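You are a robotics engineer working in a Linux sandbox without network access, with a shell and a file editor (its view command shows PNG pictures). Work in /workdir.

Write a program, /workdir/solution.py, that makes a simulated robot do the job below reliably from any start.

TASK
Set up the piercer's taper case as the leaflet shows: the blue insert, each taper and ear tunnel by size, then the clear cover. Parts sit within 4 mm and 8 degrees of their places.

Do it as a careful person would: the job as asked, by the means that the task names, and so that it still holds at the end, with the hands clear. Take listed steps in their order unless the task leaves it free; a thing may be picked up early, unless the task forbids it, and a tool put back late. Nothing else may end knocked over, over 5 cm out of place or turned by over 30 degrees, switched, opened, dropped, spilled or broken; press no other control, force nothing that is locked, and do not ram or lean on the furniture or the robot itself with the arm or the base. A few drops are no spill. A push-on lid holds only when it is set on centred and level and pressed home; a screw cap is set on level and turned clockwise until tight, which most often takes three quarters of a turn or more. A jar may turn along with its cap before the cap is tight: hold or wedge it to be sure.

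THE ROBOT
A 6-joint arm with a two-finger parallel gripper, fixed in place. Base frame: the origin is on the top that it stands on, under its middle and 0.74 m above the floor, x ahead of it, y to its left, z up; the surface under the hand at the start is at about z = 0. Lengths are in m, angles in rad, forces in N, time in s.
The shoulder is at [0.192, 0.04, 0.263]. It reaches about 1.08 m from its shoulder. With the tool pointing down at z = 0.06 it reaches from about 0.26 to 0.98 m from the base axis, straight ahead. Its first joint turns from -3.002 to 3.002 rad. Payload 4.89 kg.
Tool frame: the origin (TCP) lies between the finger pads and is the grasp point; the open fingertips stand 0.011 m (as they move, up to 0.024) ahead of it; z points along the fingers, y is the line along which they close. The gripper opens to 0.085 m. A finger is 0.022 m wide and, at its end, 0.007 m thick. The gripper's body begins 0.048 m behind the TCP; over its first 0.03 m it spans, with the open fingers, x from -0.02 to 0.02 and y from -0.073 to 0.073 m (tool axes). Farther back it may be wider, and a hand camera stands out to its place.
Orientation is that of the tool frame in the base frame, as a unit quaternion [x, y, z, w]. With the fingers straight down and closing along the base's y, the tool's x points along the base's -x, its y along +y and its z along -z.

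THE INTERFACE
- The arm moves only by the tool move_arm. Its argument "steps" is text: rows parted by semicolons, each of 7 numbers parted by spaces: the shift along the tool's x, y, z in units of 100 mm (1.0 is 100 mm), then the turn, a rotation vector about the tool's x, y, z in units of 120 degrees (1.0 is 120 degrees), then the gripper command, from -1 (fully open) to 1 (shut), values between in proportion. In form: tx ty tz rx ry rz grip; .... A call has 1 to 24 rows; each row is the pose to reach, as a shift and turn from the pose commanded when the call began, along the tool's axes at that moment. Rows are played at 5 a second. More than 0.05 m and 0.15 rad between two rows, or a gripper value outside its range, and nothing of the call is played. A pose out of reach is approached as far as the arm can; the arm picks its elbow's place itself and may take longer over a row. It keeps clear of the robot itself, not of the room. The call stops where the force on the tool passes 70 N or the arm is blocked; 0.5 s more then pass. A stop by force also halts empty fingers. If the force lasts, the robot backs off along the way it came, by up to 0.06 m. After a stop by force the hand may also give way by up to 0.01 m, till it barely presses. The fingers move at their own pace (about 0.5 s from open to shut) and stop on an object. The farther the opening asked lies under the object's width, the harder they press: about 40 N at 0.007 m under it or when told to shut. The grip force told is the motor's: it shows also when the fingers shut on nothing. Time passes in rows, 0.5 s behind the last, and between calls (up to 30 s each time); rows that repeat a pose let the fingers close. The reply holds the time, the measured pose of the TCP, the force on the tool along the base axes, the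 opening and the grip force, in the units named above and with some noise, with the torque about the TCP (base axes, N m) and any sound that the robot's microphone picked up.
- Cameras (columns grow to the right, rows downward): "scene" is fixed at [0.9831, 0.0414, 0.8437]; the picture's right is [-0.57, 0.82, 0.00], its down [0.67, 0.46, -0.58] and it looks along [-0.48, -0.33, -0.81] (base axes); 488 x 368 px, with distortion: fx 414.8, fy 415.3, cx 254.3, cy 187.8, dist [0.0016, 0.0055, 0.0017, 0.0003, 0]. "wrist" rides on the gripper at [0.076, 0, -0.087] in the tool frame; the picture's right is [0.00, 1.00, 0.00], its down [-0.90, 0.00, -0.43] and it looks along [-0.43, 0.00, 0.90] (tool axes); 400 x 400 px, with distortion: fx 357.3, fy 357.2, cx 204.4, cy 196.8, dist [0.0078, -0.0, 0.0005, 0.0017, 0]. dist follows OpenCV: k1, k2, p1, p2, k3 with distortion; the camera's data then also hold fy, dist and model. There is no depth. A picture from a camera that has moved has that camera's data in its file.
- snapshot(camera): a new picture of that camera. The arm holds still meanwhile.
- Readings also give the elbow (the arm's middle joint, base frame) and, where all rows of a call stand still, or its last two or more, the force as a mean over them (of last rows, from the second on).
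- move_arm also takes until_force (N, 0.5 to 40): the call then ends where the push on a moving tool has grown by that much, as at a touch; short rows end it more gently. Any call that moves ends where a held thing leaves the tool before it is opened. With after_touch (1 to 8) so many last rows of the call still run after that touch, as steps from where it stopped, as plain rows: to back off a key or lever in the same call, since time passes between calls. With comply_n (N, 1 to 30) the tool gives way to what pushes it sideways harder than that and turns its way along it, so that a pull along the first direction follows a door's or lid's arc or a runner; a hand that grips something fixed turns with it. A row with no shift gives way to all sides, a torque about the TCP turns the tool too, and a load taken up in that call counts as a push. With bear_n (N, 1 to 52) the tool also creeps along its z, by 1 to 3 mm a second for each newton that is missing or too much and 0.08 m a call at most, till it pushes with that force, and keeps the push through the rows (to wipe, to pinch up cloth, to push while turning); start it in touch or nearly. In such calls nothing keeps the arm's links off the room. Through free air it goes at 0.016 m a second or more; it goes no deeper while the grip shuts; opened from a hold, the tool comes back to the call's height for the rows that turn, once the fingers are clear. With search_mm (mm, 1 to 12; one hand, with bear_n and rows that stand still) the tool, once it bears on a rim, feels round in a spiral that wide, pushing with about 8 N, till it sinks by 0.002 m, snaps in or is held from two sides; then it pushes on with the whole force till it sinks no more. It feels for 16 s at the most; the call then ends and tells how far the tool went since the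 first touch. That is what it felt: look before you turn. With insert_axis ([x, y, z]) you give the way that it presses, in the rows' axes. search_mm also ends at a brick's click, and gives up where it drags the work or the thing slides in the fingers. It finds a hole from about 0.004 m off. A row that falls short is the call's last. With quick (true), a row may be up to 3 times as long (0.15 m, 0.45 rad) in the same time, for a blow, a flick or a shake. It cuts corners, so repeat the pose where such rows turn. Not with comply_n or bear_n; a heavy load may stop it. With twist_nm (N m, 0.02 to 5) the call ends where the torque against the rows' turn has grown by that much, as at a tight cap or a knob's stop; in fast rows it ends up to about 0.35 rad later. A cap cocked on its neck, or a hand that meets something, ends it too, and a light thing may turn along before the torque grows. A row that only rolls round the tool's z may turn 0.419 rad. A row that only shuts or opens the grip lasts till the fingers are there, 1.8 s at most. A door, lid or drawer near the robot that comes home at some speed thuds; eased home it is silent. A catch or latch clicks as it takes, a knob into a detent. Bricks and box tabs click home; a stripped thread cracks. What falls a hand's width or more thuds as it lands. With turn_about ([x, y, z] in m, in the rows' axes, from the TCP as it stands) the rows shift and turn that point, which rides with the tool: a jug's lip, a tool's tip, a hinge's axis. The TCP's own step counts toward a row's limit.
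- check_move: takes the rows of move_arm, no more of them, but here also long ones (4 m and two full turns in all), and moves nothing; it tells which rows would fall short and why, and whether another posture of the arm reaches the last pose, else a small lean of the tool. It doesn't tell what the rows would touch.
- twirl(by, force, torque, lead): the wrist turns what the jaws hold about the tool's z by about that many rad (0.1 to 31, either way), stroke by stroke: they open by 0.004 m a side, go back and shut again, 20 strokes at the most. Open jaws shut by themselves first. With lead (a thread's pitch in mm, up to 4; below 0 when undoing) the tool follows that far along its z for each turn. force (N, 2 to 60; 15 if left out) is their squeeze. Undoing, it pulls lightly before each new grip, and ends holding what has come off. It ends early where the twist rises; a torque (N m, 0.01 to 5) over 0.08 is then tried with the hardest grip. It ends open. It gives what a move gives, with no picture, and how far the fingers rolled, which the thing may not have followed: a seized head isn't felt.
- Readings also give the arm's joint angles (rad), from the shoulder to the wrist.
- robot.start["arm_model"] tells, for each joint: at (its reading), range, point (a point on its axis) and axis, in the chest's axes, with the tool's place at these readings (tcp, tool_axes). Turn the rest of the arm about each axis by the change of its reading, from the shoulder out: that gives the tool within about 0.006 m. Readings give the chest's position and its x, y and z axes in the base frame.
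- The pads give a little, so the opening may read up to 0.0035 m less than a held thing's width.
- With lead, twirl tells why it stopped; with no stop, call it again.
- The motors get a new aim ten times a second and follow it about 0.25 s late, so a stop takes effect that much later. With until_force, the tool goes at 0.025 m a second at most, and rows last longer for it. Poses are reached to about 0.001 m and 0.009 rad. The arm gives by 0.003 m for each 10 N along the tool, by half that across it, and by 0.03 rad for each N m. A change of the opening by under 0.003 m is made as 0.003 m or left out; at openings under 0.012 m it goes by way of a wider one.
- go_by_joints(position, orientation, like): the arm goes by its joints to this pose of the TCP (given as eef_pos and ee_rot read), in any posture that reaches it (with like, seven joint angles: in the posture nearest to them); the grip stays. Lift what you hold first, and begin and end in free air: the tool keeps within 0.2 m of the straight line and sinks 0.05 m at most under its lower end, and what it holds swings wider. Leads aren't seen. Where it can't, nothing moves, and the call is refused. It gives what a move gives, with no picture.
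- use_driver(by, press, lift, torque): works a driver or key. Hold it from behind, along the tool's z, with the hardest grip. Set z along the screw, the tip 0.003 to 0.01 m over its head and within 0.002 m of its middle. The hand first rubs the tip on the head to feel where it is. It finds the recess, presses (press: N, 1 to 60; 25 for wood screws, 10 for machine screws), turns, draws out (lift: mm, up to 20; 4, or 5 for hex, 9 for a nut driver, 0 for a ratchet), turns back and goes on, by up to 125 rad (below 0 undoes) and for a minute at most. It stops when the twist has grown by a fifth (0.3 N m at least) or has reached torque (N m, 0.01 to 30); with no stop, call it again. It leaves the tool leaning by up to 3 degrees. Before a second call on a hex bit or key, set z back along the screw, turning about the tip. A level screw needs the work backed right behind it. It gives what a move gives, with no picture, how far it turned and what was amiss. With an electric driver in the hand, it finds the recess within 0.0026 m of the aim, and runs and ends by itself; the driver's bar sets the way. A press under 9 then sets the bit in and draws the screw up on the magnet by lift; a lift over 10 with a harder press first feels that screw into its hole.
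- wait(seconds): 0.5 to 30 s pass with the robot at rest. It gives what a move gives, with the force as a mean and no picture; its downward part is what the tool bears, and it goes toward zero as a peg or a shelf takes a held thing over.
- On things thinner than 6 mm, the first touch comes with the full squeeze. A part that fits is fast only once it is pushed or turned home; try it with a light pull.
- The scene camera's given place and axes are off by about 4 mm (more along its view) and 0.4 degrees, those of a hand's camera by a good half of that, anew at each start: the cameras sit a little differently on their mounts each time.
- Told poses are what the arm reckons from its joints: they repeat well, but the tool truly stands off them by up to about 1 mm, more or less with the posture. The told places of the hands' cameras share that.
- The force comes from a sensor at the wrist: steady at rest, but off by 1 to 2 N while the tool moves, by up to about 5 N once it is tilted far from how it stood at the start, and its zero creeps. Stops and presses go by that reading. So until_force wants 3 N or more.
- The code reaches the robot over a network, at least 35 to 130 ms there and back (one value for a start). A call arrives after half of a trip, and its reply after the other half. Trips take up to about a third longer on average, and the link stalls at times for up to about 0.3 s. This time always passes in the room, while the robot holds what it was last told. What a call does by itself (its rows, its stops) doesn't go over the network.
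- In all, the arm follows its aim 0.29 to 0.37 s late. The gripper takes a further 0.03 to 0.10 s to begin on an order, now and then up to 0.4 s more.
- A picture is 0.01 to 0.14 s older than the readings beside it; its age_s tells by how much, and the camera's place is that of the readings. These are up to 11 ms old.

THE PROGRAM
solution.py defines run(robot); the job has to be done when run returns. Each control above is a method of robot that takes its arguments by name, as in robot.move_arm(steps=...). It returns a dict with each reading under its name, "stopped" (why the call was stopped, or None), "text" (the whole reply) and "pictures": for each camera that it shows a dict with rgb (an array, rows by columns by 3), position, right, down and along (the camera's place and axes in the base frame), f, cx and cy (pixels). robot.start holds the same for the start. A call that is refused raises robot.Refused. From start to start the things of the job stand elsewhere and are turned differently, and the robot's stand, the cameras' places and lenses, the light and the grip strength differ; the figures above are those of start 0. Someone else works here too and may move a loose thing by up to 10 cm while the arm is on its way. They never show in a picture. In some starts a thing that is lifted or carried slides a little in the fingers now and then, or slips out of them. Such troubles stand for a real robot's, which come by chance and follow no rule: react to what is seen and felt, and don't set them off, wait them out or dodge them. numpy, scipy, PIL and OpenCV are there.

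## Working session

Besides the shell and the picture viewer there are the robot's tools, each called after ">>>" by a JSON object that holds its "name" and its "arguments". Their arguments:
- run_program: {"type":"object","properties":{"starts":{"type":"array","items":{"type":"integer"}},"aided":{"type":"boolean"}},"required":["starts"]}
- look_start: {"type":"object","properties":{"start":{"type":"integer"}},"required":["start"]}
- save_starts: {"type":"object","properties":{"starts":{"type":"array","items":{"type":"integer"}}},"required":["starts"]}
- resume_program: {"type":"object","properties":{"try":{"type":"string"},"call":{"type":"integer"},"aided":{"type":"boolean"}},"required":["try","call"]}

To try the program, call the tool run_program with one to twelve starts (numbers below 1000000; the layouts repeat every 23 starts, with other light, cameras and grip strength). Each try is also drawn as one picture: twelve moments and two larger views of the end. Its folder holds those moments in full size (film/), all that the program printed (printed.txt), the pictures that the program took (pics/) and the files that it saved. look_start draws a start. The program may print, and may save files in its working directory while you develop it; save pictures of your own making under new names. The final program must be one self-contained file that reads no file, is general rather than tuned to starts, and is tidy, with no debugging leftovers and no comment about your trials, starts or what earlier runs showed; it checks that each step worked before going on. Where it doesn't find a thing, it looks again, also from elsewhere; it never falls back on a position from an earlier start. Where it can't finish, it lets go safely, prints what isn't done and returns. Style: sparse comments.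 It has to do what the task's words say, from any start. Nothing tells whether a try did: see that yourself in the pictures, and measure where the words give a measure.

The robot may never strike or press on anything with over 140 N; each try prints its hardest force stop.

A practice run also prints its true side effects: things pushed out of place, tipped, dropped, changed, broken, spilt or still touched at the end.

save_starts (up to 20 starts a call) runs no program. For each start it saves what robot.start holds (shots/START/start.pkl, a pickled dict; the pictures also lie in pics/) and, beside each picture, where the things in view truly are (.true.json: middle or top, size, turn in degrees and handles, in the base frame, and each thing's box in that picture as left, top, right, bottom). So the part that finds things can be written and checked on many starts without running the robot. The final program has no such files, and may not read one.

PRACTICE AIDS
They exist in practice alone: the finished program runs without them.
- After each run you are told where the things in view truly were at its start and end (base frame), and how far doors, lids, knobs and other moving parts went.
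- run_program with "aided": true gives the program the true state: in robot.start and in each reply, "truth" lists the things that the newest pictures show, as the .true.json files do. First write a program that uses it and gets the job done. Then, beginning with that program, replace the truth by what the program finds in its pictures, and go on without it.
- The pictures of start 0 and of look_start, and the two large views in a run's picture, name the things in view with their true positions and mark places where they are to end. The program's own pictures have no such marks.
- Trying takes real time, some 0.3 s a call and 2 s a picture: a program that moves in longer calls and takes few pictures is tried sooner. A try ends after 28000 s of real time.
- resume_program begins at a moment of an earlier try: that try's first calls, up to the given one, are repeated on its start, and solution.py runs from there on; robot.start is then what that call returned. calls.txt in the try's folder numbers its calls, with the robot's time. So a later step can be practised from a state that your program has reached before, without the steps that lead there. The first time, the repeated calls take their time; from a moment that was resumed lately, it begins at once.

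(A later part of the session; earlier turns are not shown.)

```bash
cd /workdir && ls && wc -l src/*.py && cat build.sh && cat src/a_head.py src/b_arm.py
```

```text
base0.py
body.py
build.sh
cache
cal0.npy
caseavg.npy
dev.py
ds.py
ed.py
geo0.py
geo1.py
geo2.py
m.png
m1.png
m2.png
mkresume.py
mont.py
pics
pk.py
rect.py
rep.py
runs
shots
show.py
slides.py
solution.py
src
src_v0
src_v1
src_v2
src_v3
start0
t1.py
t10.py
t11.py
t12.py
t13.py
t14.py
t15.py
t16.py
t17.py
t18.py
t19.py
t19b.py
t2.py
t20.py
t21.py
t22.py
t23.py
t24.py
t3.py
t4.py
t5.py
t6.py
t7.py
t8.py
t9.py
tab.py
v
   81 src/a_head.py
  161 src/b_arm.py
  124 src/c_view.py
  276 src/d_shape.py
    6 src/dev_log.py
  112 src/e_fit.py
   85 src/f_find.py
  185 src/g_plan.py
  508 src/h_job.py
   46 src/x_collect.py
   54 src/x_phys.py
   91 src/z_dev.py
 1729 total
#!/bin/sh
cd /workdir
if [ "$1" = final ]; then cat src/[a-h]_*.py > solution.py; else cat src/[a-h]_*.py src/z_dev.py > solution.py; fi
python3 -c "import ast;ast.parse(open('solution.py').read())" && wc -l solution.py
"""Sets up the taper case: the insert, six tapers, six ear tunnels, then the cover."""
import copy
from collections import namedtuple
from itertools import islice

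import cv2
import numpy as np
from scipy.spatial import KDTree
from scipy.spatial.transform import Rotation

MM = 1e-3
UP = np.array([0.0, 0.0, 1.0])


class Trouble(Exception):
    """A step did not work."""


class Lost(Trouble):
    """A thing is nowhere to be seen."""


def rot(vector):
    return cv2.Rodrigues(np.asarray(vector, float))[0]


def rotvec(matrix):
    return Rotation.from_matrix(matrix).as_rotvec()


def spin(yaw):
    return rot([0.0, 0.0, yaw])


def unit(v):
    return v / (np.linalg.norm(v, axis=-1, keepdims=True) + 1e-12)


def wrap(angle):
    return (angle + np.pi) % (2 * np.pi) - np.pi


def heading(v):
    return np.arctan2(v[1], v[0])


def grid(*axes):
    return np.stack(np.meshgrid(*axes, indexing="ij"), -1).reshape(-1, len(axes))


class Frame(namedtuple("Frame", "p R")):
    def __call__(self, points):
        return np.asarray(points) @ self.R.T + self.p

    def __matmul__(self, other):
        return Frame(self(other.p), self.R @ other.R)

    def inv(self):
        return Frame(-self.R.T @ self.p, self.R.T)

    def moved(self, shift, turn=(0.0, 0.0, 0.0)):
        return Frame(self.p + shift, rot(turn) @ self.R)


class Pose(namedtuple("Pose", "p yaw lean")):
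    """A tool pose with level jaws. The fingers point away from the camera's side along yaw,
    lean tips them that way, and yaw is not wrapped: it tells how far the wrist is wound."""

    @property
    def frame(self):
        return Frame(self.p, spin(self.yaw) @ rot([0.0, np.pi - self.lean, 0.0]))

    def shifted(self, shift):
        return self._replace(p=self.p + shift)

    def raised(self, z):
        return self._replace(p=np.r_[self.p[:2], max(z, self.p[2])])

    def toward(self, other, share):
        return Pose(*(a + share * (b - a) for a, b in zip(self, other)))


# ---------------------------------------------------------------- the arm

FULL_OPENING = 0.085
GIVE = 0.37 * MM  # how far the tool falls short of its aim for each newton


def fingertip(opening):
    """How far the fingertips stand ahead of the TCP."""
    return np.sqrt(0.0572 ** 2 - (opening / 2 - 0.0058) ** 2) - 0.0332


def hand_boxes(opening):
    """The hand as boxes (low corner, high corner) in the tool frame; the pads come first."""
    y, tip = opening / 2 / MM, fingertip(opening) / MM
    knuckle = 59 + 14 * opening / FULL_OPENING
    finger = [(11, y, y + 7.5, tip - 38, tip), (8, y + 7, y + 15, tip - 38, tip - 13),
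              (13, y + 3, y + 22, tip - 46, tip - 36), (20, y + 1, y + 31, tip - 60, tip - 44),
              (20, min(y, 12), (y + 31 + knuckle) / 2, -52, tip - 56), (20, 0, knuckle, -95, -48)]
    boxes = [((-x, min(s * a, s * b), top), (x, max(s * a, s * b), end))
             for x, a, b, top, end in finger for s in (1, -1)]
    boxes += [((-40, -42, -190), (40, 42, -78)), ((40, -24, -135), (105, 24, -76))]
    return np.array(boxes) * MM


def between(path, stride, turn):
    poses = []
    for a, b in zip(path, path[1:]):
        n = max(np.linalg.norm(b.p - a.p) / stride, np.hypot(b.yaw - a.yaw, b.lean - a.lean) / turn)
        n = max(1, int(np.ceil(n)))
        poses += [a.toward(b, k / n) for k in range(1, n + 1)]
    return poses


class Kinematics:
    # The first three joints keep the arm off the robot's body within these ranges.
    CLEAR_RANGES = ((-1.8, 1.8), (-0.55, 1.9), (0.3, 2.73))

    def __init__(self, start):
        model = start["arm_model"]
        self.joints = [i for i, axis in enumerate(model["axis"]) if np.any(axis)]
        chest = Frame(np.array(start["chest position"]), np.array(start["chest axes"]).T)
        self.at = np.array(model["at"])[self.joints]
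        self.axes = unit(np.array(model["axis"])[self.joints] @ chest.R.T)
        self.points = chest(np.array(model["point"])[self.joints])
        self.tool = chest @ Frame(np.array(model["tcp"]), np.array(model["tool_axes"]).T)
        self.limits = np.array(model["range"])[self.joints] + [0.04, -0.04]
        self.limits[:3] = self.CLEAR_RANGES
        self.seed = self.at + 0.0
        self.seed[1:5] = [0.5, 1.9, 2.4, np.pi / 2]

    def forward(self, q):
        R, t = np.tile(np.eye(3), (len(q), 1, 1)), np.zeros((len(q), 3))
        points, axes = [], []
        for axis, point, angle in zip(self.axes, self.points, (q - self.at).T):
            points.append(R @ point + t)
            axes.append(R @ axis)
            R = R @ Rotation.from_rotvec(np.outer(angle, axis)).as_matrix()
            t = points[-1] - R @ point
        return R @ self.tool.p + t, R @ self.tool.R, np.stack(points, 1), np.stack(axes, 1)

    def solve(self, poses):
        """For each pose: whether it is in reach, and where the joints are there."""
        p = np.array([pose.p for pose in poses])
        R = np.array([pose.frame.R for pose in poses])
        wrist = p - 0.24 * R[:, :, 2]
        q = np.tile(self.seed, (len(p), 1))
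        q[:, 0] = heading(wrist.T) - np.arcsin(0.13 / np.maximum(np.hypot(*wrist.T[:2]), 0.15))
        q[:, 5] = q[:, 0] - [pose.yaw for pose in poses]
        for _ in range(14):
            tcp, axes_now, points, axes = self.forward(q)
            error = np.c_[p - tcp, 0.3 * rotvec(R @ axes_now.transpose(0, 2, 1))]
            J = np.concatenate([np.cross(axes, tcp[:, None] - points), 0.3 * axes], 2)
            step = np.linalg.solve(J @ J.transpose(0, 2, 1) + 1e-4 * np.eye(6), J @ error[..., None])[..., 0]
            q += step / np.maximum(1.0, np.abs(step).max(1, keepdims=True) / 0.5)
        ok = (np.linalg.norm(error, axis=1) < MM) & (np.abs(np.sin(q[:, 4])) > 0.3)
        return ok & np.all((q > self.limits[:, 0]) & (q < self.limits[:, 1]), 1), points


class Arm:
    def __init__(self, robot):
        self.robot = robot
        self.kinematics = Kinematics(robot.start)
        self.opening, self.hold, self.slipped = robot.start["width"], 0.0, False
        self.read(robot.start)

    def read(self, reading):
        self.reading, self.width = reading, reading["width"]
        self.tool = Frame(np.array(reading["eef_pos"]), Rotation.from_quat(reading["ee_rot"]).as_matrix())

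    @property
    def pose(self):
        p, R = self.tool
        joints = self.reading["joint angles"]
        wound = joints[0] - joints[-1]
        yaw = wound + wrap(heading(R[:, 1]) - np.pi / 2 - wound)
        return Pose(p, yaw, np.arctan2(R[:, 2] @ spin(yaw)[:, 0], -R[2, 2]))

    def play(self, frames, **options):
        """Plays up to 24 rows; gives why they were not all reached, or None."""
        grip = np.clip(1 - 2 * self.opening / FULL_OPENING, -1, 1)
        rows = [self.tool.inv() @ frame for frame in frames]
        rows = [np.r_[row.p * 10, rotvec(row.R) / np.radians(120), grip] for row in rows]
        try:
            self.read(self.robot.move_arm(steps=";".join(" ".join(f"{v:.6f}" for v in row) for row in rows), **options))
        except self.robot.Refused as refusal:
            raise Trouble(f"a move was refused ({refusal})") from refusal
        if self.width < self.hold - 1.2 * MM or "left the tool" in (self.reading["stopped"] or ""):
            self.hold, self.slipped = self.width, True
            raise Trouble("the load slipped")
        return self.reading["stopped"] or ("out of reach" if "out of reach" in self.reading["text"] else None)

    def glide(self, frame, **options):
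        """A short move to any frame."""
        shift, turn = frame.p - self.tool.p, rotvec(frame.R @ self.tool.R.T)
        return self.play([self.tool.moved(share * shift, share * turn) for share in (0.25, 0.5, 0.75, 1, 1)], **options)

    def level_jaws(self):
        if abs(self.tool.R[2, 1]) > 0.04:
            self.glide(self.pose.frame.moved(3 * MM * UP))

    def move(self, *path):
        """Follows a path; with a load at half the pace and in short calls, each of which checks the hold."""
        self.level_jaws()
        stride, count = (0.022, 6) if self.hold else (0.044, 23)
        rows = [pose.frame for pose in between([self.pose, *path], stride, 0.135)]
        for i in range(0, len(rows), count):
            batch = rows[i:i + count]
            why = self.play(batch + batch[-1:])
            if why:
                raise Trouble(f"the move ended early ({why.split(';')[0]})")

    def feel(self, pose, force, stride=0.002):
        """Goes toward a pose till it touches something; gives how far short of it that was."""
        self.level_jaws()
        stride = max(stride, np.linalg.norm(pose.p - self.tool.p) / 22)
        rows = [row.frame for row in between([self.pose, pose], stride, 0.135)]
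        self.play(rows + rows[-1:], until_force=force)
        return np.linalg.norm(pose.p - self.tool.p)

    def approach(self, pose):
        if self.feel(pose, 6, 0.004) > 2.5 * MM:
            raise Trouble("something is in the way")

    def press(self, pose, force):
        """Pushes down toward a pose and eases off again; gives how far above it the push ended."""
        aim = pose.p[2] - force * GIVE
        push = [self.tool.moved(z * UP) for z in np.linspace(0, aim - self.tool.p[2], 20)]
        stopped = self.play(push + 3 * push[-1:])
        height = self.tool.p[2]
        if not stopped:
            self.glide(self.tool.moved((height - aim) * UP))
        return height - pose.p[2]

    def set_opening(self, opening):
        self.opening, self.hold, self.slipped = opening, 0.0, False
        self.play([self.tool] * 3)

    def grip(self):
        self.set_opening(0.0)
        self.hold = self.width
```

```bash
cd /workdir && cat src/h_job.py
```

```text
# ---------------------------------------------------------------- the job

ATTEMPTS = 16
NUDGES = np.array([[0, 0], [0, 0], [1.2, 0], [-1.2, 0], [0, 0.8], [0, -0.8], [2.4, 0], [-2.4, 0]]) * MM


class Thing:
    """A part belongs at home in the frame of its guide."""

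    def __init__(self, name, shape, guide=None, home=None):
        self.name, self.shape, self.guide = name, shape, guide
        self.home = guide and Frame(np.array(home, float), np.eye(3))
        self.frame, self.placed, self.pressed, self.attempts = None, False, False, 0

    @property
    def goal(self):
        return self.guide.frame @ self.home

    @property
    def hull(self):
        return self.frame(self.shape.hull)

    @property
    def centre(self):
        return self.frame(self.shape.hull.mean(0))

    def covers(self, place, margin):
        return np.all(np.abs(self.frame.inv()(np.r_[place[:2], 0])[:2]) < self.shape.high[:2] + margin)

    def at_home(self, frame):
        own = self.goal.inv() @ frame
        if isinstance(self.shape, Cover) and own.R[0, 0] < 0:
            own = own @ standing([0, 0], 0, np.pi)
        if self.shape.round:
            return np.abs(own.p).max() < 3 * MM and tilt(own) < 0.13
        foot = self.shape.hull[:8:2]
        return np.abs(own(foot) - foot).max() < 3 * MM


class Job:
    def __init__(self, robot):
        self.robot, self.arm = robot, Arm(robot)
        self.optics = Optics(robot.start["pictures"]["wrist"], self.arm.tool)
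        self.leaflet = Thing("leaflet", Leaflet())
        self.board = Thing("board", Block((160, 104, 6), WARM, 1.8))
        self.rack = Thing("rack", Rack())
        self.case = Thing("case", Case())
        self.insert = Thing("insert", Insert(), self.case, [0, INSERT_ROW, FLOOR])
        self.cover = Thing("cover", Cover(), self.case, [0, 0, FLOOR])
        self.tapers = [Thing(f"{10 + 2 * i} mm taper", Taper(i), self.insert, [x, 0, 0]) for i, x in enumerate(COLUMNS)]
        self.tunnels = [Thing(f"{10 + 2 * i} mm ear tunnel", Tunnel(i), self.case, [x, PEG_ROW, FLOOR])
                        for i, x in enumerate(COLUMNS)]
        self.steps = [[self.insert], self.tapers, self.tunnels, [self.cover]]
        self.parts = sum(self.steps, [])
        self.things = [self.leaflet, self.board, self.rack, self.case, *self.parts]
        self.load = self.grip = self.held = self.spots = None
        self.chosen, self.shunned = [], []

    # ------------------------------------------------------------ getting about

    def known(self, but=None):
        return [thing for thing in self.things if thing.frame is not None and thing not in (but, self.load)]

    def room(self, opening, but=None, held=None):
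        skins, ceiling = [thing.frame(thing.shape.skin) for thing in self.known(but)], 0.29
        if self.leaflet.frame is not None:
            wall = grid(np.arange(0, 1.3, 0.03), [self.leaflet.hull[:, 1].min()], np.arange(0, 0.8, 0.03))
            skins, ceiling = [*skins, wall], 0.128
        return Room(self.arm.kinematics, skins, ceiling, opening, held and self.load.shape, held)

    def choose(self, room, options, least, ample):
        """Poses like those of failed attempts cost more, so that the next attempt differs."""
        def penalty(pose):
            return sum(np.linalg.norm(pose.p - bad.p) < 0.01 and abs(wrap(pose.yaw - bad.yaw)) < 0.4
                       for bad in self.shunned)

        pose = room.choose(((cost + penalty(pose), pose) for cost, pose in options), least, ample)
        self.chosen += [pose] if pose else []
        return pose

    def lift(self):
        top = self.room(self.arm.width, held=self.held).lifted(self.arm.pose)
        if top.p[2] > self.arm.tool.p[2] + 5 * MM:
            self.arm.move(top)

    def way_to(self, goal, opening=FULL_OPENING):
        """A way to above a pose, or None. An empty hand is lifted and takes the opening as it goes."""
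        widest = self.arm.width if self.load else max(opening, self.arm.width)
        if not self.load and opening != self.arm.opening:
            self.lift()
            self.arm.opening = opening
        return self.room(widest, held=self.held).route(self.arm.pose, goal)

    def travel(self, goal, opening=FULL_OPENING):
        way = self.way_to(goal, opening)
        if way is None:
            raise Trouble("there is no free way")
        self.arm.move(*way)

    # ------------------------------------------------------------ looking

    def look(self):
        return View(self.robot.snapshot(camera="wrist")["pictures"]["wrist"], self.arm.tool, self.arm.width, self.optics)

    def look_from(self, options):
        """A view from the best of the poses, as a list that is empty where none can be reached."""
        room = self.room(self.arm.width if self.load else FULL_OPENING, held=self.held)
        options = [(cost, pose) for cost, pose in options if pose.p[2] > room.lifted(pose).p[2] - 0.02]
        pose = self.choose(room, options, 0.015, 0.03)
        way = pose and self.way_to(pose)
        if not way:
            return []
        self.arm.move(*way, pose)
        view = self.look()
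        return [view.without([self.arm.tool(self.held(self.load.shape.hull))]) if self.load else view]

    def survey(self, yaw=-np.pi / 2):
        xs = np.linspace(0.2, 0.95, 6)
        places = [(x, -0.36, 0) for x in xs] + [(x, -0.12, 0) for x in xs[:0:-1]]
        return [view for place in places for view in self.look_from(viewpoints(place, 0.41, 0.3, yaw))]

    def inspect(self, thing, frame):
        """Close views of a place from two opposite sides and from above."""
        target, yaw = frame(thing.shape.hull.mean(0)), self.arm.pose.yaw
        if not thing.shape.round or self.case.covers(target, 0):
            axis = self.case.frame.R[:, 1] if thing.shape.round else frame.R[:, int(thing is not self.cover)]
            yaw += wrap(2 * (heading(axis) - yaw)) / 2
        turn = -np.pi / 2 * np.sign(wrap(yaw - slack_yaw(target)))
        return [view for k, slant in enumerate((0.55, 0.16, 0.55))
                for view in self.look_from(viewpoints(target, thing.shape.viewing_height, slant, yaw + k * turn))]

    def bare(self, views, thing, more=()):
        """The views without the things that would hide or mimic this one."""
        others = [other for other in self.known(thing) if other.shape.round or other in more
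                  or (other, thing, other.placed) == (self.insert, self.case, False)]
        hulls = [other.hull for other in others]
        if thing is self.tunnels[-1] and self.rack.frame is not None:
            hulls += [self.rack.frame(cup + thing.shape.hull + 4 * MM * UP) for cup in Rack.cups]
        return [view.without(hulls) for view in views]

    # ------------------------------------------------------------ finding

    def floors(self, thing, place):
        """The heights on which a thing may rest at a place."""
        if thing.shape.round:
            under = [self.board, self.rack, self.case, self.insert, self.cover]
        else:
            under = [self.case] if thing.guide else []
        under = [other for other in under if other.frame is not None and other.covers(place, 0.012)]
        floors = [FLOOR if other is self.case else other.frame(other.shape.high)[2] for other in under]
        return floors if any(other.covers(place, -0.015) for other in under) else [0.0, *floors]

    def settle(self, thing, frame, views, reach):
        """The best fit near a frame."""
        shape, place = thing.shape, frame(thing.shape.hull.mean(0))
        floors = self.floors(thing, place)
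        if shape.round:
            return settle_round(shape, frame(shape.middle * UP), views, floors, reach, tilt(frame) > 1)
        flips = (0, np.pi) if thing is self.insert and not thing.placed else (0,)
        seeds = [standing(place, floor, heading(frame.R[:, 0]) + flip) for floor in floors for flip in flips]
        fit = best_of(settle_block(shape, seed, views, reach, (-1.5, 0, 1.5)) for seed in seeds)
        if thing.guide and not thing.placed and len(views) > 1:
            free = refine(shape, fit.frame, facing(views, shape, fit.frame), [3] * 6, reaches=(4, 4, 3, 2, 1.5, 1.5))
            rise = (free.frame(shape.hull) - fit.frame(shape.hull))[:, 2].max()
            return free if rise > 3 * MM and free.quality > fit.quality else fit
        return fit

    def search(self, thing, views, wary=True):
        """Fits of a thing anywhere in the views, the likeliest first."""
        shape = thing.shape
        mimics = [self.leaflet] + [self.insert, self.case] * (wary and thing not in (self.case, self.insert))
        mimics += [self.board] * (thing is self.rack) + [self.rack] * (wary and thing is self.tunnels[-1])
        views = [view.without([corners(*STAND)]) for view in self.bare(views, thing, mimics)]
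        if not shape.round:
            fits = [self.settle(thing, seed, views, 6 * MM) for seed in block_seeds(shape, views, 3)]
            yield from sorted(fits, key=lambda fit: -fit.quality)
            return
        before_wall = (CHART_PLACES - self.leaflet.frame.p[:2]) @ self.leaflet.frame.R[:2, 1] < 0
        area = before_wall & (np.linalg.norm(CHART_PLACES, axis=2) < 1.12) & (CHART_PLACES[..., 0] > 0.05)
        fits = []
        for lying in (False, True):
            reach = (20 if lying and isinstance(shape, Taper) else 6) * MM
            fits += [settle_round(shape, place, views, self.floors(thing, place), reach, lying)
                     for place in round_seeds(shape, views, lying, area)]
            fits.sort(key=lambda fit: -fit.quality)
            while fits and fits[0].quality > shape.plain * (0.5 if lying else 1):
                best = fits[0]
                yield best
                fits = [fit for fit in fits if fit.frame and np.linalg.norm(fit.frame.p - best.frame.p) > 0.015]

    def guesses(self, thing, seen):
        """Where a thing may be: where it was, then close by, then anywhere."""
        if thing.frame is not None:
            centre = thing.centre * [1, 1, 0]
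            yield thing.frame
            seen = seen + [view for yaw in (0, 2.1, 4.2) for view in
                           self.look_from(viewpoints(centre, 0.36, 0.35, slack_yaw(centre) - 2.1 + yaw))]
        for wary, yaw in ((True, None), (True, -np.pi / 2), (False, 0.0)):
            seen = seen if yaw is None else self.survey(yaw)
            for fit in islice(self.search(thing, seen, wary), 4):
                if fit.quality > 0.5 * thing.shape.plain:
                    yield fit.frame

    def locate(self, thing, seen=()):
        best, plain = best_of([]), thing.shape.plain
        for guess in self.guesses(thing, list(seen)):
            fit = self.settle(thing, guess, self.bare(self.inspect(thing, guess), thing), 9 * MM)
            best = best_of([best, fit])
            if best.quality > plain:
                break
        if best.quality < 0.65 * plain:
            raise Lost(f"the {thing.name} was not found")
        self.update(thing, best.frame)

    def update(self, thing, frame):
        """Notes a thing's frame; the case and what is in it go together."""
        group = [other for other in self.known() if other.placed or other is self.case]
        if thing in (self.case, self.insert) and thing in group:
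            change = frame @ thing.frame.inv()
            for other in group:
                other.frame = change @ other.frame
        thing.frame = frame

    def take_stock(self):
        for yaw in (-np.pi / 2, 0.0, -np.pi / 4):
            views = self.survey(yaw)
            for thing in (self.leaflet, self.case):
                thing.frame = next(self.search(thing, views)).frame
            if self.calibrate():
                break
        else:
            raise Trouble("the case was not found")
        rounds = sorted(self.tapers + self.tunnels, key=lambda thing: (thing.shape.steel, thing in self.tapers))
        for thing in (self.leaflet, self.insert, self.board, self.rack, self.cover, *rounds):
            fit = next(self.search(thing, views), best_of([]))
            thing.frame = fit.frame if fit.quality > 0.5 * thing.shape.plain else None
        for thing in self.parts:
            if thing.frame is None or thing is self.tapers[-1]:
                self.locate(thing, views)
        if self.rack.frame is not None:
            self.rack.shape.add_cups(self.rack.frame.inv()([taper.frame.p for taper in self.tapers]))
        outline = cv2.convexHull(np.float32([thing.centre[:2] for thing in self.parts]))
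        self.spots = np.array([spot for spot in grid(np.arange(0.3, 0.9, 0.02), np.arange(-0.4, 0.2, 0.02))
                               if cv2.pointPolygonTest(outline, spot, True) > -0.03])

    def calibrate(self):
        place, views = self.case.frame.p, []
        for turn, z in ((-2.4, 0.15), (-0.8, 0.15), (0.8, 0.15), (2.4, 0.15), (2.4, 0.125)):
            views += self.look_from((abs(off), Pose(place + z * UP, slack_yaw(place) + turn + off, 0))
                                    for off in (0, -0.3, 0.3))
        mount = self.optics.mount
        fit = calibrate(self.case.shape, self.case.frame, views) if len(views) > 2 else best_of([])
        if fit.quality > 0.45:
            self.case.frame = fit.frame
            return True
        self.optics.mount, self.case.frame = mount, None
        return False

    # ------------------------------------------------------------ handling

    def track(self, thing, views, reach, spread):
        """Corrects a thing's frame; tells whether it is still about there."""
        views = self.bare(views, thing)
        turns = np.radians([0, -1.5, 1.5] if reach > 5 * MM else [0])
        rough = best_of(slide(thing.shape, thing.frame.moved(0, turn * UP), views, reach, MM) for turn in turns)
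        fit = refine(thing.shape, rough.frame, views, spread, reaches=(3, 2, 1.5, 1.5))
        if fit.quality > thing.shape.faint:
            self.update(thing, fit.frame)
        return fit.quality > thing.shape.faint

    def verify(self, thing):
        views = self.look_from(viewpoints(thing.centre, thing.shape.viewing_height, 0.4, self.arm.pose.yaw))
        if not self.track(thing, views, 3 * MM, LEVEL):
            self.locate(thing)

    def plan_grasp(self, part):
        """The thing's width between the jaws, their opening, and the pose."""
        shape = part.shape

        def wrist_cost(pose):
            if shape.round:
                return 0.05 * abs(unwound(pose).yaw - self.arm.pose.yaw)
            return 0.3 * abs(winding(setting(shape, pose.frame.inv() @ part.frame, part.goal, pose.yaw)))

        ways = [(width, [(cost + wrist_cost(pose), pose) for cost, pose in options])
                for width, options in grips(shape, part.frame)]
        for margin, least in np.array([[11, 0], [5, -0.5], [5, -3]]) * MM:
            for width, options in ways[part.attempts % len(ways) if self.shunned else 0:] + ways:
                grasp = self.choose(self.room(width + margin, but=part), options, least, 0.008)
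                if grasp:
                    return width, width + margin, grasp
        raise Trouble(f"there is no room for the fingers at the {part.name}")

    def pick(self, part):
        shape, before = part.shape, part.frame
        width, opening, grasp = self.plan_grasp(part)
        above = grasp.shifted((part.hull[:, 2].max() - grasp.p[2] + 0.045) * UP)
        self.travel(grasp, opening)
        self.arm.approach(above)
        if not self.track(part, [self.look()], 3 * MM, LEVEL * (1.5, 1.5, 0, 0, 0, 0 if shape.round else 0.5)):
            raise Trouble(f"the {part.name} is no longer where it was")
        grasp = grasp.shifted(part.frame(shape.middle * UP) - before(shape.middle * UP))
        grasp = grasp._replace(yaw=grasp.yaw + (0 if shape.round else rotvec(part.frame.R @ before.R.T)[2]))
        self.arm.approach(grasp._replace(p=np.r_[grasp.p[:2], above.p[2] - 0.015]))
        self.arm.approach(grasp)
        self.arm.grip()
        self.load, part.pressed = part, False
        self.held = self.grip = gripped(shape, self.arm.tool.inv() @ part.frame)
        if not 0.4 * width < self.arm.width < width + 2.5 * MM:
            self.release()
            raise Trouble(f"the {part.name} was not gripped")

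    @property
    def gripping(self):
        return self.load is not None and self.arm.width > 4 * MM

    def release(self):
        """Opens the fingers and rises; a load that has slipped out is taken to be under them."""
        part, frame = self.load, self.arm.tool @ self.held
        part.frame = frame if self.gripping else standing(frame.p, 0, heading(frame.R[:, 0]))
        self.load = self.held = None
        self.arm.set_opening(max(self.arm.width, 0.008) + 0.006)
        self.lift()

    def check_hold(self, view):
        """Corrects how the load sits in the fingers, in which it may have slid."""
        frame = self.arm.tool @ self.grip
        same, *others = (slide(self.load.shape, frame.moved(dz * MM * UP), [view]) for dz in np.r_[0, -10:6:0.5])
        slid = best_of(others)
        self.held = self.arm.tool.inv() @ (slid if slid.quality > max(same.quality + 0.1, 0.2) else same).frame

    def sight(self, part, reach, spread):
        """Looks at the load and its seat together; tells whether the seat is still about there."""
        view = self.look()
        self.check_hold(view)
        if part is not self.cover:
            view = view.without([self.arm.tool(self.held(part.shape.hull))])
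        return self.track(part.guide, [view], reach, spread)

    def seat(self, yaw, height=0.0):
        return setting(self.load.shape, self.held, self.load.goal, yaw).shifted(height * UP)

    def bring(self, part):
        """Carries a part to above its seat, and gives the yaw to set it in with."""
        shape = part.shape
        for _ in range(3):
            liked = heading(part.goal.R[:, 0]) + (np.pi / 2 if isinstance(shape, Tunnel) else np.pi)
            poses = [self.seat(liked + turn) for turn in np.arange(0, 2 * np.pi, np.pi / 36 if shape.round else np.pi)]
            options = [(abs(wrap(pose.yaw - liked) if shape.round else winding(pose)), pose) for pose in poses]
            pose = self.choose(self.room(shape.width + 0.006), options, -2 * MM, 0.008)
            if pose is None:
                raise Trouble(f"there is no room for the fingers at the place of the {part.name}")
            self.travel(pose)
            if self.sight(part, 8 * MM, 2 * LEVEL):
                return pose.yaw
            self.locate(self.case)
        raise Trouble("the case keeps moving")

    def tuck(self, seat):
        """Dips a block in by one corner, slides that corner home and levels the block."""
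        shape, block = self.load.shape, seat.frame @ self.held
        corner = block(shape.high * [1, 1, 0])

        def tool(outward, height, across, along):
            turn = rot(block.R @ [-across / shape.size[1], along / shape.size[0], 0])
            shift = block.R @ [outward, outward, shape.depth + height]
            return Frame(corner + shift + turn @ (seat.p - corner), turn @ seat.frame.R)

        for stage in ([-2, 5, 6.5, 12], [-2, -3.5, 6.5, 12], [1, -3.5, 6.5, 12], [1, -3.5, 0, 12], [0.5, -3.5, 0, 0]):
            self.arm.glide(tool(*np.array(stage) * MM), until_force=10)

    def lower(self, seat):
        """Sets the load in; tells whether it went home."""
        shape = self.load.shape
        self.arm.feel(seat.shifted((shape.depth + 0.005) * UP), 6, 0.004)
        if not shape.round:
            self.tuck(seat)
        if self.arm.feel(seat, 4) > 0.6 * shape.depth + 0.5 * MM:
            return False
        return shape.round or self.press_home(seat)

    def press_home(self, seat):
        part = self.load
        part.pressed = self.arm.press(seat, part.shape.push) < 0.25 * part.shape.depth
        return part.pressed

    def place(self, part):
        yaw = self.bring(part)
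        for nudge in NUDGES:
            self.arm.approach(self.seat(yaw, part.shape.depth + 0.035))
            if not self.sight(part, 2 * MM, LEVEL * (1, 1, 0, 0, 0, 0.3)):
                raise Trouble("the case is no longer where it was")
            if self.lower(self.seat(yaw).shifted(spin(yaw)[:, :2] @ nudge)):
                self.release()
                return
        raise Trouble(f"the {part.name} does not go in")

    def set_down(self):
        """Empties the hand; a load is put on a free spot."""
        if self.gripping:
            shape = self.load.shape
            if self.arm.slipped:
                self.held = self.grip.moved(-0.05 * self.arm.tool.R[2])
            room = self.room(shape.width + 0.012, held=self.grip)
            gaps = room.tree.query(np.c_[self.spots, np.zeros(len(self.spots))])[0]
            costs = 20 * np.maximum(0, shape.hull[:, 0].max() + 0.07 - gaps)
            costs += np.linalg.norm(self.spots - self.arm.tool.p[:2], axis=1) + 3 * np.abs(np.hypot(*self.spots.T) - 0.6)
            spots = [(costs[i], self.spots[i]) for i in np.argsort(costs)[:40:3]]
            pose = self.choose(room, set_downs(shape, self.grip, spots), 0.0, 0.02)
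            if pose is None:
                raise Trouble(f"there is no room to put the {self.load.name} down")
            self.travel(pose)
            self.arm.feel(pose.shifted(-2 * MM * UP), 4)
        if self.load:
            self.release()

    def seated(self, part, views):
        """Tells whether the views show a part in its place."""
        self.track(part.guide, views, 3 * MM, 2 * LEVEL)
        views = facing(self.bare(views, part), part.shape, part.goal)
        if part.shape.round:
            fit = refine(part.shape, part.goal, views, (1, 1, 0.5, 3, 3, 3), reaches=(3, 2, 1.5))
        else:
            fit = self.settle(part, part.goal, views, 3 * MM)
        part.placed = fit.quality > part.shape.dim and part.at_home(fit.frame)
        if part.placed:
            part.frame = fit.frame
        if part.placed and part is self.insert:
            self.case.shape = LinedCase()
        return part.placed

    def confirm(self, part):
        return self.seated(part, self.inspect(part, part.goal))

    def already_in(self, part):
        return part.at_home(part.frame) and (part.shape.round or part.pressed) and self.confirm(part)

    def install(self, part):
        """One attempt; a part that does not stand upright is only stood up by it."""
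        if self.already_in(part):
            return
        self.locate(part)
        if self.already_in(part):
            return
        if part is not self.cover:
            self.verify(self.cover)
        self.pick(part)
        if tilt(part.frame) > 0.2:
            self.set_down()
            return
        if part.shape.round or not part.at_home(part.frame):
            self.place(part)
        else:
            self.press_home(self.arm.pose)
            self.release()
        if not self.confirm(part):
            raise Trouble(f"the {part.name} does not stay in its place")

    def review(self):
        """Looks the filled case over; tells whether all parts are in their places."""
        self.locate(self.case)
        yaw = heading(self.case.frame.R[:, 1])
        views = [view for x in (-0.07, 0, 0.07)
                 for view in self.look_from(viewpoints(self.case.frame([x, 0, 0]), 0.24, 0.4, yaw))]
        return all([self.seated(part, views) or self.confirm(part) for part in self.parts[1:-1]])

    def work(self):
        self.take_stock()
        while not self.cover.placed:
            wanting = next(step for step in self.steps if not all(part.placed for part in step))
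            part = min(wanting, key=lambda part: (part.placed, part.attempts // 4))
            if part.attempts >= ATTEMPTS:
                raise Trouble(f"the {part.name} could not be put in")
            part.attempts += 1
            self.chosen = []
            try:
                self.set_down()
                if part is not self.cover or self.review():
                    self.install(part)
                self.shunned = []
            except Trouble as trouble:
                print(f"Trying again, as {trouble}.")
                part.attempts += 4 * isinstance(trouble, Lost)
                self.shunned += self.chosen

    def withdraw(self):
        """Leaves the hand empty and clear of everything."""
        try:
            self.set_down()
        except Trouble:
            if self.gripping:
                self.arm.feel(self.arm.pose.shifted(-self.arm.tool.p[2] * UP), 4)
            if self.load:
                self.release()
        self.arm.move(self.arm.pose.raised(0.2))


def run(robot):
    job = Job(robot)
    try:
        try:
            job.work()
        finally:
            job.withdraw()
    except Trouble as trouble:
        print(f"Stopped, as {trouble}.")
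    wanting = [part.name for part in job.parts if not part.placed]
    print("Not in place: " + ", ".join(wanting) if wanting else "The case is set up.")
```

```bash
cd /workdir && cat src/c_view.py src/d_shape.py
```

```text
# ---------------------------------------------------------------- pictures

Tint = namedtuple("Tint", "hue strength pure")
CELL = 0.002
CHART_CORNER, CHART_SIZE = np.array([-0.1, -0.7]), (650, 520)
CHART_PLACES = CHART_CORNER + CELL * np.dstack(np.meshgrid(*map(np.arange, CHART_SIZE)))


def blur(image, sigma):
    return cv2.GaussianBlur(image, (0, 0), sigma)


def corners(low, high):
    return grid(*zip(low, high))


class Optics:
    """The hand camera's true seat and its colour cast."""

    def __init__(self, picture, tool):
        self.mount = Frame(camera_axes(picture).T @ (picture["position"] - tool.p), np.eye(3))
        self.casts = []

    @property
    def cast(self):
        return np.median(self.casts[:12], 0)


def camera_axes(picture):
    return Rotation.from_matrix(np.stack([picture[k] for k in ("right", "down", "along")], 1)).as_matrix()


class View:
    def __init__(self, picture, tool, width, optics):
        self.rgb, self.tool, self.optics = picture["rgb"], tool, optics
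        self.seat = Frame(tool.p, camera_axes(picture))
        self.f = picture["f"]
        self.scale = np.array([self.f, picture.get("fy", self.f)])
        self.centre = np.array([picture["cx"], picture["cy"]])
        self.dist = picture.get("dist", np.zeros(5))
        self.clear = np.pad(np.ones(np.subtract(self.rgb.shape[:2], 6), np.uint8), 3)
        self.hide([tool(corners(*box)) for box in hand_boxes(width)[:-2]], 22 if width > 0.08 else 1)
        colours = self.rgb[self.clear > 0][::7] + np.float32(1)
        self.level = np.median(colours)
        optics.casts.append(np.median(colours / colours.mean(1, keepdims=True), 0))
        self.layers = {}

    @property
    def camera(self):
        return self.seat @ self.optics.mount

    def project(self, points):
        local = self.camera.inv()(points)
        x, y = np.moveaxis(local[..., :2] / np.maximum(local[..., 2:], 0.01), -1, 0).clip(-2, 2)
        k1, k2, p1, p2, _ = self.dist
        r2 = x * x + y * y
        k = 1 + k1 * r2 + k2 * r2 * r2 + 2 * (p1 * y + p2 * x)
        return np.stack([x * k + p2 * r2, y * k + p1 * r2], -1) * self.scale + self.centre

    def hide(self, hulls, margin):
        for hull in hulls:
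            outline = cv2.convexHull(np.round(self.project(hull)).astype(np.int32))
            cv2.fillConvexPoly(self.clear, outline, 0)
            cv2.polylines(self.clear, [outline], True, 0, 2 * margin)

    def without(self, hulls):
        view = copy.copy(self)
        view.clear = self.clear.copy()
        view.hide(hulls, 3)
        return view

    def shows(self, pixels):
        u, v = np.moveaxis(np.round(pixels).astype(int), -1, 0)
        return self.clear[v.clip(0, len(self.clear) - 1), u.clip(0, self.clear.shape[1] - 1)] > 0

    def layer(self, tint):
        """Per pixel: how much of the tint it has, then the logarithms of red, green and blue."""
        if tint not in self.layers:
            image = blur(self.rgb / (self.optics.cast * self.level).astype(np.float32), 0.6)
            r, g, b = cv2.split(image)
            chroma = (r - (g + b) / 2 + 0.866j * (g - b)) * np.exp(-1j * np.radians(tint.hue))
            if tint.pure:
                amount = np.maximum(chroma.real - 1.5 * np.abs(chroma.imag), 0)
            else:
                amount = blur(chroma.real * g / (g * g + 0.2), 0.7)
            self.layers = {tint: np.dstack([amount / tint.strength, np.log(image + 0.08)]).astype(np.float32)}
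        return self.layers[tint]

    def darkness(self, size):
        """How much darker each pixel is than the ground round it."""
        brightness = self.layer(WARM)[..., 1:].max(2)
        return cv2.morphologyEx(brightness, cv2.MORPH_BLACKHAT, np.ones((size, size), np.uint8))


def chart(views, paint, heights):
    """Lays paint(view) on level planes; gives the mean over the views, at the height where it is least."""
    images = [np.dstack([paint(view) * view.clear, view.clear]).astype(np.float32) for view in views]
    means = []
    for z in heights:
        total = 0
        for view, image in zip(views, images):
            world = view.camera.inv()
            lens = np.r_[np.c_[np.diag(view.scale), view.centre], [[0, 0, 1]]]
            plane = np.c_[world.R[:, :2] * CELL, world(np.r_[CHART_CORNER, z])]
            total = total + cv2.warpPerspective(image, lens @ plane, CHART_SIZE,
                                                flags=cv2.INTER_LINEAR | cv2.WARP_INVERSE_MAP)
        means.append(total[..., 0] / (total[..., 1] + 0.05))
    return np.min(means, 0)


def peaks(score, count, apart):
    """The best cells of a chart."""
    score = score.copy()
    for _ in range(count):
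        cell = cv2.minMaxLoc(score)[3]
        yield cell[::-1]
        cv2.circle(score, cell, int(apart / CELL), -1e3, -1)


WARM = Tint(45, 0.05, False)
TEAL = Tint(165, 0.03, False)
COLOURS = [Tint(hue, 0.4, True) for hue in (274, 213, 144, 43, 337)] + [WARM]


# ---------------------------------------------------------------- the things

# Edges: the thing's tint ends, anything changes, it is darker inside, a dark line, a bright line.
TINT, STEP, SHADE, LINE, GLEAM = range(5)
COLUMNS = np.array([-88, -56, -22, 13, 49, 86]) * MM
FLOOR, PEG_ROW, INSERT_ROW = np.array([4, -24, 22]) * MM


class Edges(namedtuple("Edges", "points tangents outward kinds")):
    def where(self, keep):
        return Edges(*(part[keep] for part in self))


def join(parts):
    return Edges(*map(np.concatenate, zip(*parts)))


def spokes(count):
    angles = (np.arange(count) + 0.5) * 2 * np.pi / count
    return np.c_[np.cos(angles), np.sin(angles), 0 * angles]


def circle(centre, radius, kind, rise=0.0, count=24):
    out = spokes(count)
    return Edges(centre + radius * out, np.cross(UP, out), out + rise * UP, np.full(count, kind))


def segment(a, b, outward, kind, pitch):
    count = max(2, int(np.linalg.norm(b - a) / pitch))
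    points = a + np.outer((np.arange(count) + 0.5) / count, b - a)
    return Edges(points, np.tile(b - a, (count, 1)), np.tile(outward, (count, 1)), np.full(count, kind))


def rectangle(centre, half, kind, pitch):
    ends = centre + np.array([[1, 1, 0], [-1, 1, 0], [-1, -1, 0], [1, -1, 0]]) * np.r_[half[:2], 0]
    return join([segment(a, b, np.cross(b - a, UP), kind, pitch) for a, b in zip(ends, np.roll(ends, -1, 0))])


def box_outline(low, high, eye, kind, pitch):
    """The edges of a box that part the faces turned to the eye from the others."""
    faces = [(axis, side, np.eye(3)[axis] * (2 * side - 1)) for axis in range(3) for side in (0, 1)]
    seen = [(eye - (low, high)[side]) @ normal > 0 for _, side, normal in faces]
    parts = []
    for (i, s, first), front in zip(faces, seen):
        for (j, t, second), also in zip(faces, seen):
            if front and not also and i != j:
                ends = np.array([low, high])
                ends[:, i], ends[:, j] = ends[s, i], ends[t, j]
                parts.append(segment(*ends, first + second, kind, pitch))
    return join(parts)


def box_skin(low, high, pitch):
    points = grid(*(np.linspace(a, b, int((b - a) / pitch) + 2) for a, b in zip(low, high)))
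    return points[np.any((points == low) | (points == high), 1)]


class Shape:
    """Its origin is the middle of its underside. A part is gripped over its width at the height middle,
    with the fingertips at the height tips, and goes into its seat by depth, under the force push.
    A fit of the quality plain is believed anywhere, one of faint where the thing is expected, one of dim in its seat.
    It rights itself from a tilt of steady, and is carried no lower than carry."""
    round = steel = False
    plain, faint, dim = 0.3, 0.22, 0.3
    steady, carry, viewing_height = 0.1, 0.055, 0.28


class Block(Shape):
    turns = np.radians(np.arange(0, 180, 3))

    def __init__(self, size, tint, shade):
        self.size, self.tint, self.shade = np.array(size) * MM, tint, shade
        self.high = self.size * [0.5, 0.5, 1]
        self.low = self.high - self.size
        self.hull = corners(self.low, self.high)
        self.skin = box_skin(self.low, self.high, 5 * MM)

    def edges(self, eye):
        return box_outline(self.low, self.high, eye, TINT, 6 * MM)

    def chart(self, views):
        return chart(views, self.paint, (0, self.size[2]))

    def paint(self, view):
        return (view.layer(self.tint)[..., 0] - self.shade).clip(-0.4, 0.4)

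    def pattern(self, points):
        """What the chart should and should not show round the origin."""
        outside = np.max(np.abs(points) - self.high[:2], -1)
        return outside < 0, (outside > 0) & (outside < 12 * MM)


class Insert(Block):
    turns = np.radians(np.arange(0, 360, 3))
    width, middle, tips, depth = np.array([38, 11, 7, 5]) * MM
    plain, faint, dim, push = 0.6, 0.4, 0.4, 45

    def __init__(self):
        super().__init__((214, 38, 15), COLOURS[1], 0.7)

    def edges(self, eye):
        holes = [circle([x, 0, self.size[2]], (5.3 + i) * MM, SHADE) for i, x in enumerate(COLUMNS)]
        return join([box_outline(self.low, self.high, eye, TINT, 4 * MM), *holes])


class Case(Block):
    turns = Insert.turns

    def __init__(self):
        super().__init__((242, 116, 14), WARM, 0)
        ribs = rectangle([0, INSERT_ROW, 7.5 * MM], np.array([109.5, 21.5]) * MM, GLEAM, 5 * MM)
        parts = [ribs.where(np.any(np.abs(ribs.points[:, :2] - [0, INSERT_ROW]) < [0.098, 0.013], 1)),
                 rectangle(12 * MM * UP, np.array([119.7, 56.6]) * MM, GLEAM, 7 * MM)]
        walls = self.skin[np.any(np.abs(self.skin[:, :2]) == self.high[:2], 1) | (self.skin[:, 2] == 0)]
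        skin = [walls.clip([-1, -1, FLOOR], 1), parts[0].points]
        for i, x in enumerate(COLUMNS):
            label = np.array([x, -44 * MM, FLOOR + 0.3 * MM])
            peg = circle([x, PEG_ROW, self.size[2]], (2 + i) * MM, STEP, count=8 + 3 * i)
            letters = rectangle(label + np.array([5.1, -0.45, 0]) * MM, np.array([6.4, 1.9]) * MM, SHADE, 1.2 * MM)
            digits = rectangle(label + np.array([-7.6, 0.05, 0]) * MM, np.array([3.5, 2.55]) * MM, SHADE, 1.5 * MM)
            parts += [peg, letters, digits]
            skin.append(peg.points)
        self.marks, self.skin = join(parts), np.concatenate(skin)

    def edges(self, eye):
        return self.marks

    def chart(self, views):
        return chart(views, lambda view: view.darkness(7).clip(0, 0.3), [7 * MM])

    def pattern(self, points):
        gap = KDTree(self.marks.points[:, :2]).query(points)[0]
        return gap < 4 * MM, (gap > 6 * MM) & (gap < 20 * MM)


class LinedCase(Case):
    """The case with the insert in it."""
    plain, faint, seat = 0.45, 0.3, np.array([0, INSERT_ROW, FLOOR])

    def __init__(self):
        super().__init__()
        self.insert = Insert()
        self.tint = self.insert.tint

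    def edges(self, eye):
        lining = self.insert.edges(eye - self.seat)
        aside = np.any(np.abs(self.marks.points - self.seat)[:, :2] > self.insert.high[:2] + 8 * MM, 1)
        return join([self.marks.where(aside), lining._replace(points=lining.points + self.seat)])

    def chart(self, views):
        return self.insert.chart(views)

    def pattern(self, points):
        return self.insert.pattern(points - self.seat[:2])


class Rack(Block):
    cups = grid([-55.5, 0, 55.5], [-29, 29], [0]) * MM

    def __init__(self):
        super().__init__((172, 116, 6), WARM, 0.6)

    def add_cups(self, feet):
        """A cup is as wide as the taper with its foot in it needs; an empty one counts as the widest."""
        for cup in self.cups:
            number = min([5, *np.flatnonzero(np.linalg.norm(feet - cup, axis=1) < 0.015)])
            rim = cup + (9.3 + number) * MM * spokes(24)
            self.skin = np.r_[self.skin, rim + 12 * MM * UP, rim + 18 * MM * UP]


class Cover(Block):
    width, middle, tips, depth = np.array([16, 108, 101, 10]) * MM
    plain, faint, push = 0.42, 0.36, 10

    def __init__(self):
        super().__init__((233, 107, 90), TEAL, 0.6)
        handle = np.array([[-26, -8, 90], [26, 8, 116]]) * MM
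        self.hull = np.r_[self.hull, corners(*handle)]
        self.skin = np.r_[self.skin, box_skin(*handle, 5 * MM)]

    def edges(self, eye):
        handle = rectangle(116 * MM * UP, np.array([23.5, 5.5]) * MM, STEP, 1.2 * MM)
        return join([super().edges(eye), handle])


class Leaflet(Block):
    """It stands like a tent, with the printed side toward its -y."""
    turns = Insert.turns

    def __init__(self):
        super().__init__((420, 193, 265), WARM, 0.6)
        skin = box_skin(self.low - [0.03, 0, 0], self.high + [0.03, 0, 0], 12 * MM)
        self.hull, self.skin = (np.c_[p[:, 0], p[:, 1] * (1 - p[:, 2] / self.size[2]), p[:, 2]] for p in (self.hull, skin))

    def edges(self, eye):
        feet, ridge = self.hull[[0, 4]], self.hull[[1, 5]]
        sides = [segment(a, b, a * [1, 0, 0], TINT, 8 * MM) for a, b in zip(feet, ridge)]
        return join([segment(*feet, feet.mean(0), TINT, 8 * MM), *sides])

    def chart(self, views):
        return chart(views, self.paint, [0])

    def pattern(self, points):
        front = points[..., 1] < self.low[1] + 0.03
        return [part & front for part in super().pattern(points)]


class Round(Shape):
    """A turned shape, given by heights and radii in mm."""
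    round, bore, viewing_height = True, 0.0, 0.22

    def __init__(self, number, heights, radii):
        self.number, self.tint = number, COLOURS[number]
        self.steel = self.tint is WARM
        self.heights, self.radii = np.array(heights) * MM, np.array(radii) * MM
        self.length = self.heights[-1]
        levels = np.linspace(0, self.length, int(self.length / 0.004) + 1)
        self.hull = self.skin = np.concatenate([self.radius(z) * spokes(12) + z * UP for z in levels])

    def radius(self, z):
        return np.interp(z, self.heights, self.radii)

    def contour(self, eye, levels, kind):
        """The lines along which the side turns away from the eye."""
        r = self.radius(levels)
        slope = (self.radius(levels + 1e-4) - r) / 1e-4
        cosine = (r + slope * (eye[2] - levels)) / (np.hypot(*eye[:2]) + 1e-9)
        sides = []
        for angle in heading(eye) + np.outer([1, -1], np.arccos(cosine.clip(-1, 1))):
            out = np.c_[np.cos(angle), np.sin(angle), 0 * angle]
            side = Edges(r[:, None] * out + np.outer(levels, UP), slope[:, None] * out + UP, out, np.full(len(r), kind))
            sides.append(side.where(np.abs(cosine) < 0.95))
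        return join(sides)

    def visible(self, edges, eye):
        """Leaves out what the shape hides itself, and outline that lies in front of it."""
        probes = edges.points + 0.4 * MM * unit(edges.outward) * np.where(edges.kinds == SHADE, -1, 1)[:, None]
        steps = np.linspace(-1, 1, 60) ** 3 * 1.2 * self.length
        x, y, z = (probes[:, None] + steps[:, None] * unit(eye - probes)[:, None]).T
        r = np.hypot(x, y)
        solid = (z > 0) & (z < self.length) & (r < self.radius(z)) & (r > self.bore)
        return edges.where(~solid[steps > 0].any(0) & ~(solid.any(0) & (edges.kinds == TINT)))


class Taper(Round):
    middle, tips, depth = np.array([24, 17.5, 15]) * MM
    plain, faint, steady, carry = 0.36, 0.15, 0.16, 0.08

    def __init__(self, number):
        super().__init__(number, (0, 32, 69.3 + 2.8 * number), (5 + number, 5 + number, 2.1))
        self.width, self.dim = (11.7 + 2 * number) * MM, 0.2 if self.steel else 0.06

    def edges(self, eye):
        side = STEP if self.steel else TINT
        levels = np.r_[13, 16, 24, 32.5:self.length / MM:5] * MM
        rings = [circle(z * MM * UP, self.width / 2 - 0.4 * MM, LINE) for z in (20.5, 28.5)]
        tip = circle(self.length * UP, self.radii[-1], side, 1, 8)
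        return self.visible(join([self.contour(eye, levels, side), tip, *rings]), eye)


class Tunnel(Round):
    middle, tips, depth = np.array([8, 1.5, 10]) * MM
    plain, faint, steady = 0.48, 0.3, 0.46

    def __init__(self, number):
        super().__init__(number, (0, 4, 12, 16), np.array([6.85, 5, 5, 6.85]) + number)
        self.width, self.bore = 2 * self.radii[0], (4.05 + number) * MM

    def edges(self, eye):
        side = STEP if self.steel else TINT
        parts = [self.contour(eye, np.array([2, 5, 7, 9, 11, 14]) * MM, side)]
        for z, rise in ((0, -1), (self.length, 1)):
            parts += [circle(z * UP, self.width / 2, side, rise), circle(z * UP, self.bore, SHADE, -rise)]
        return self.visible(join(parts), eye)
```

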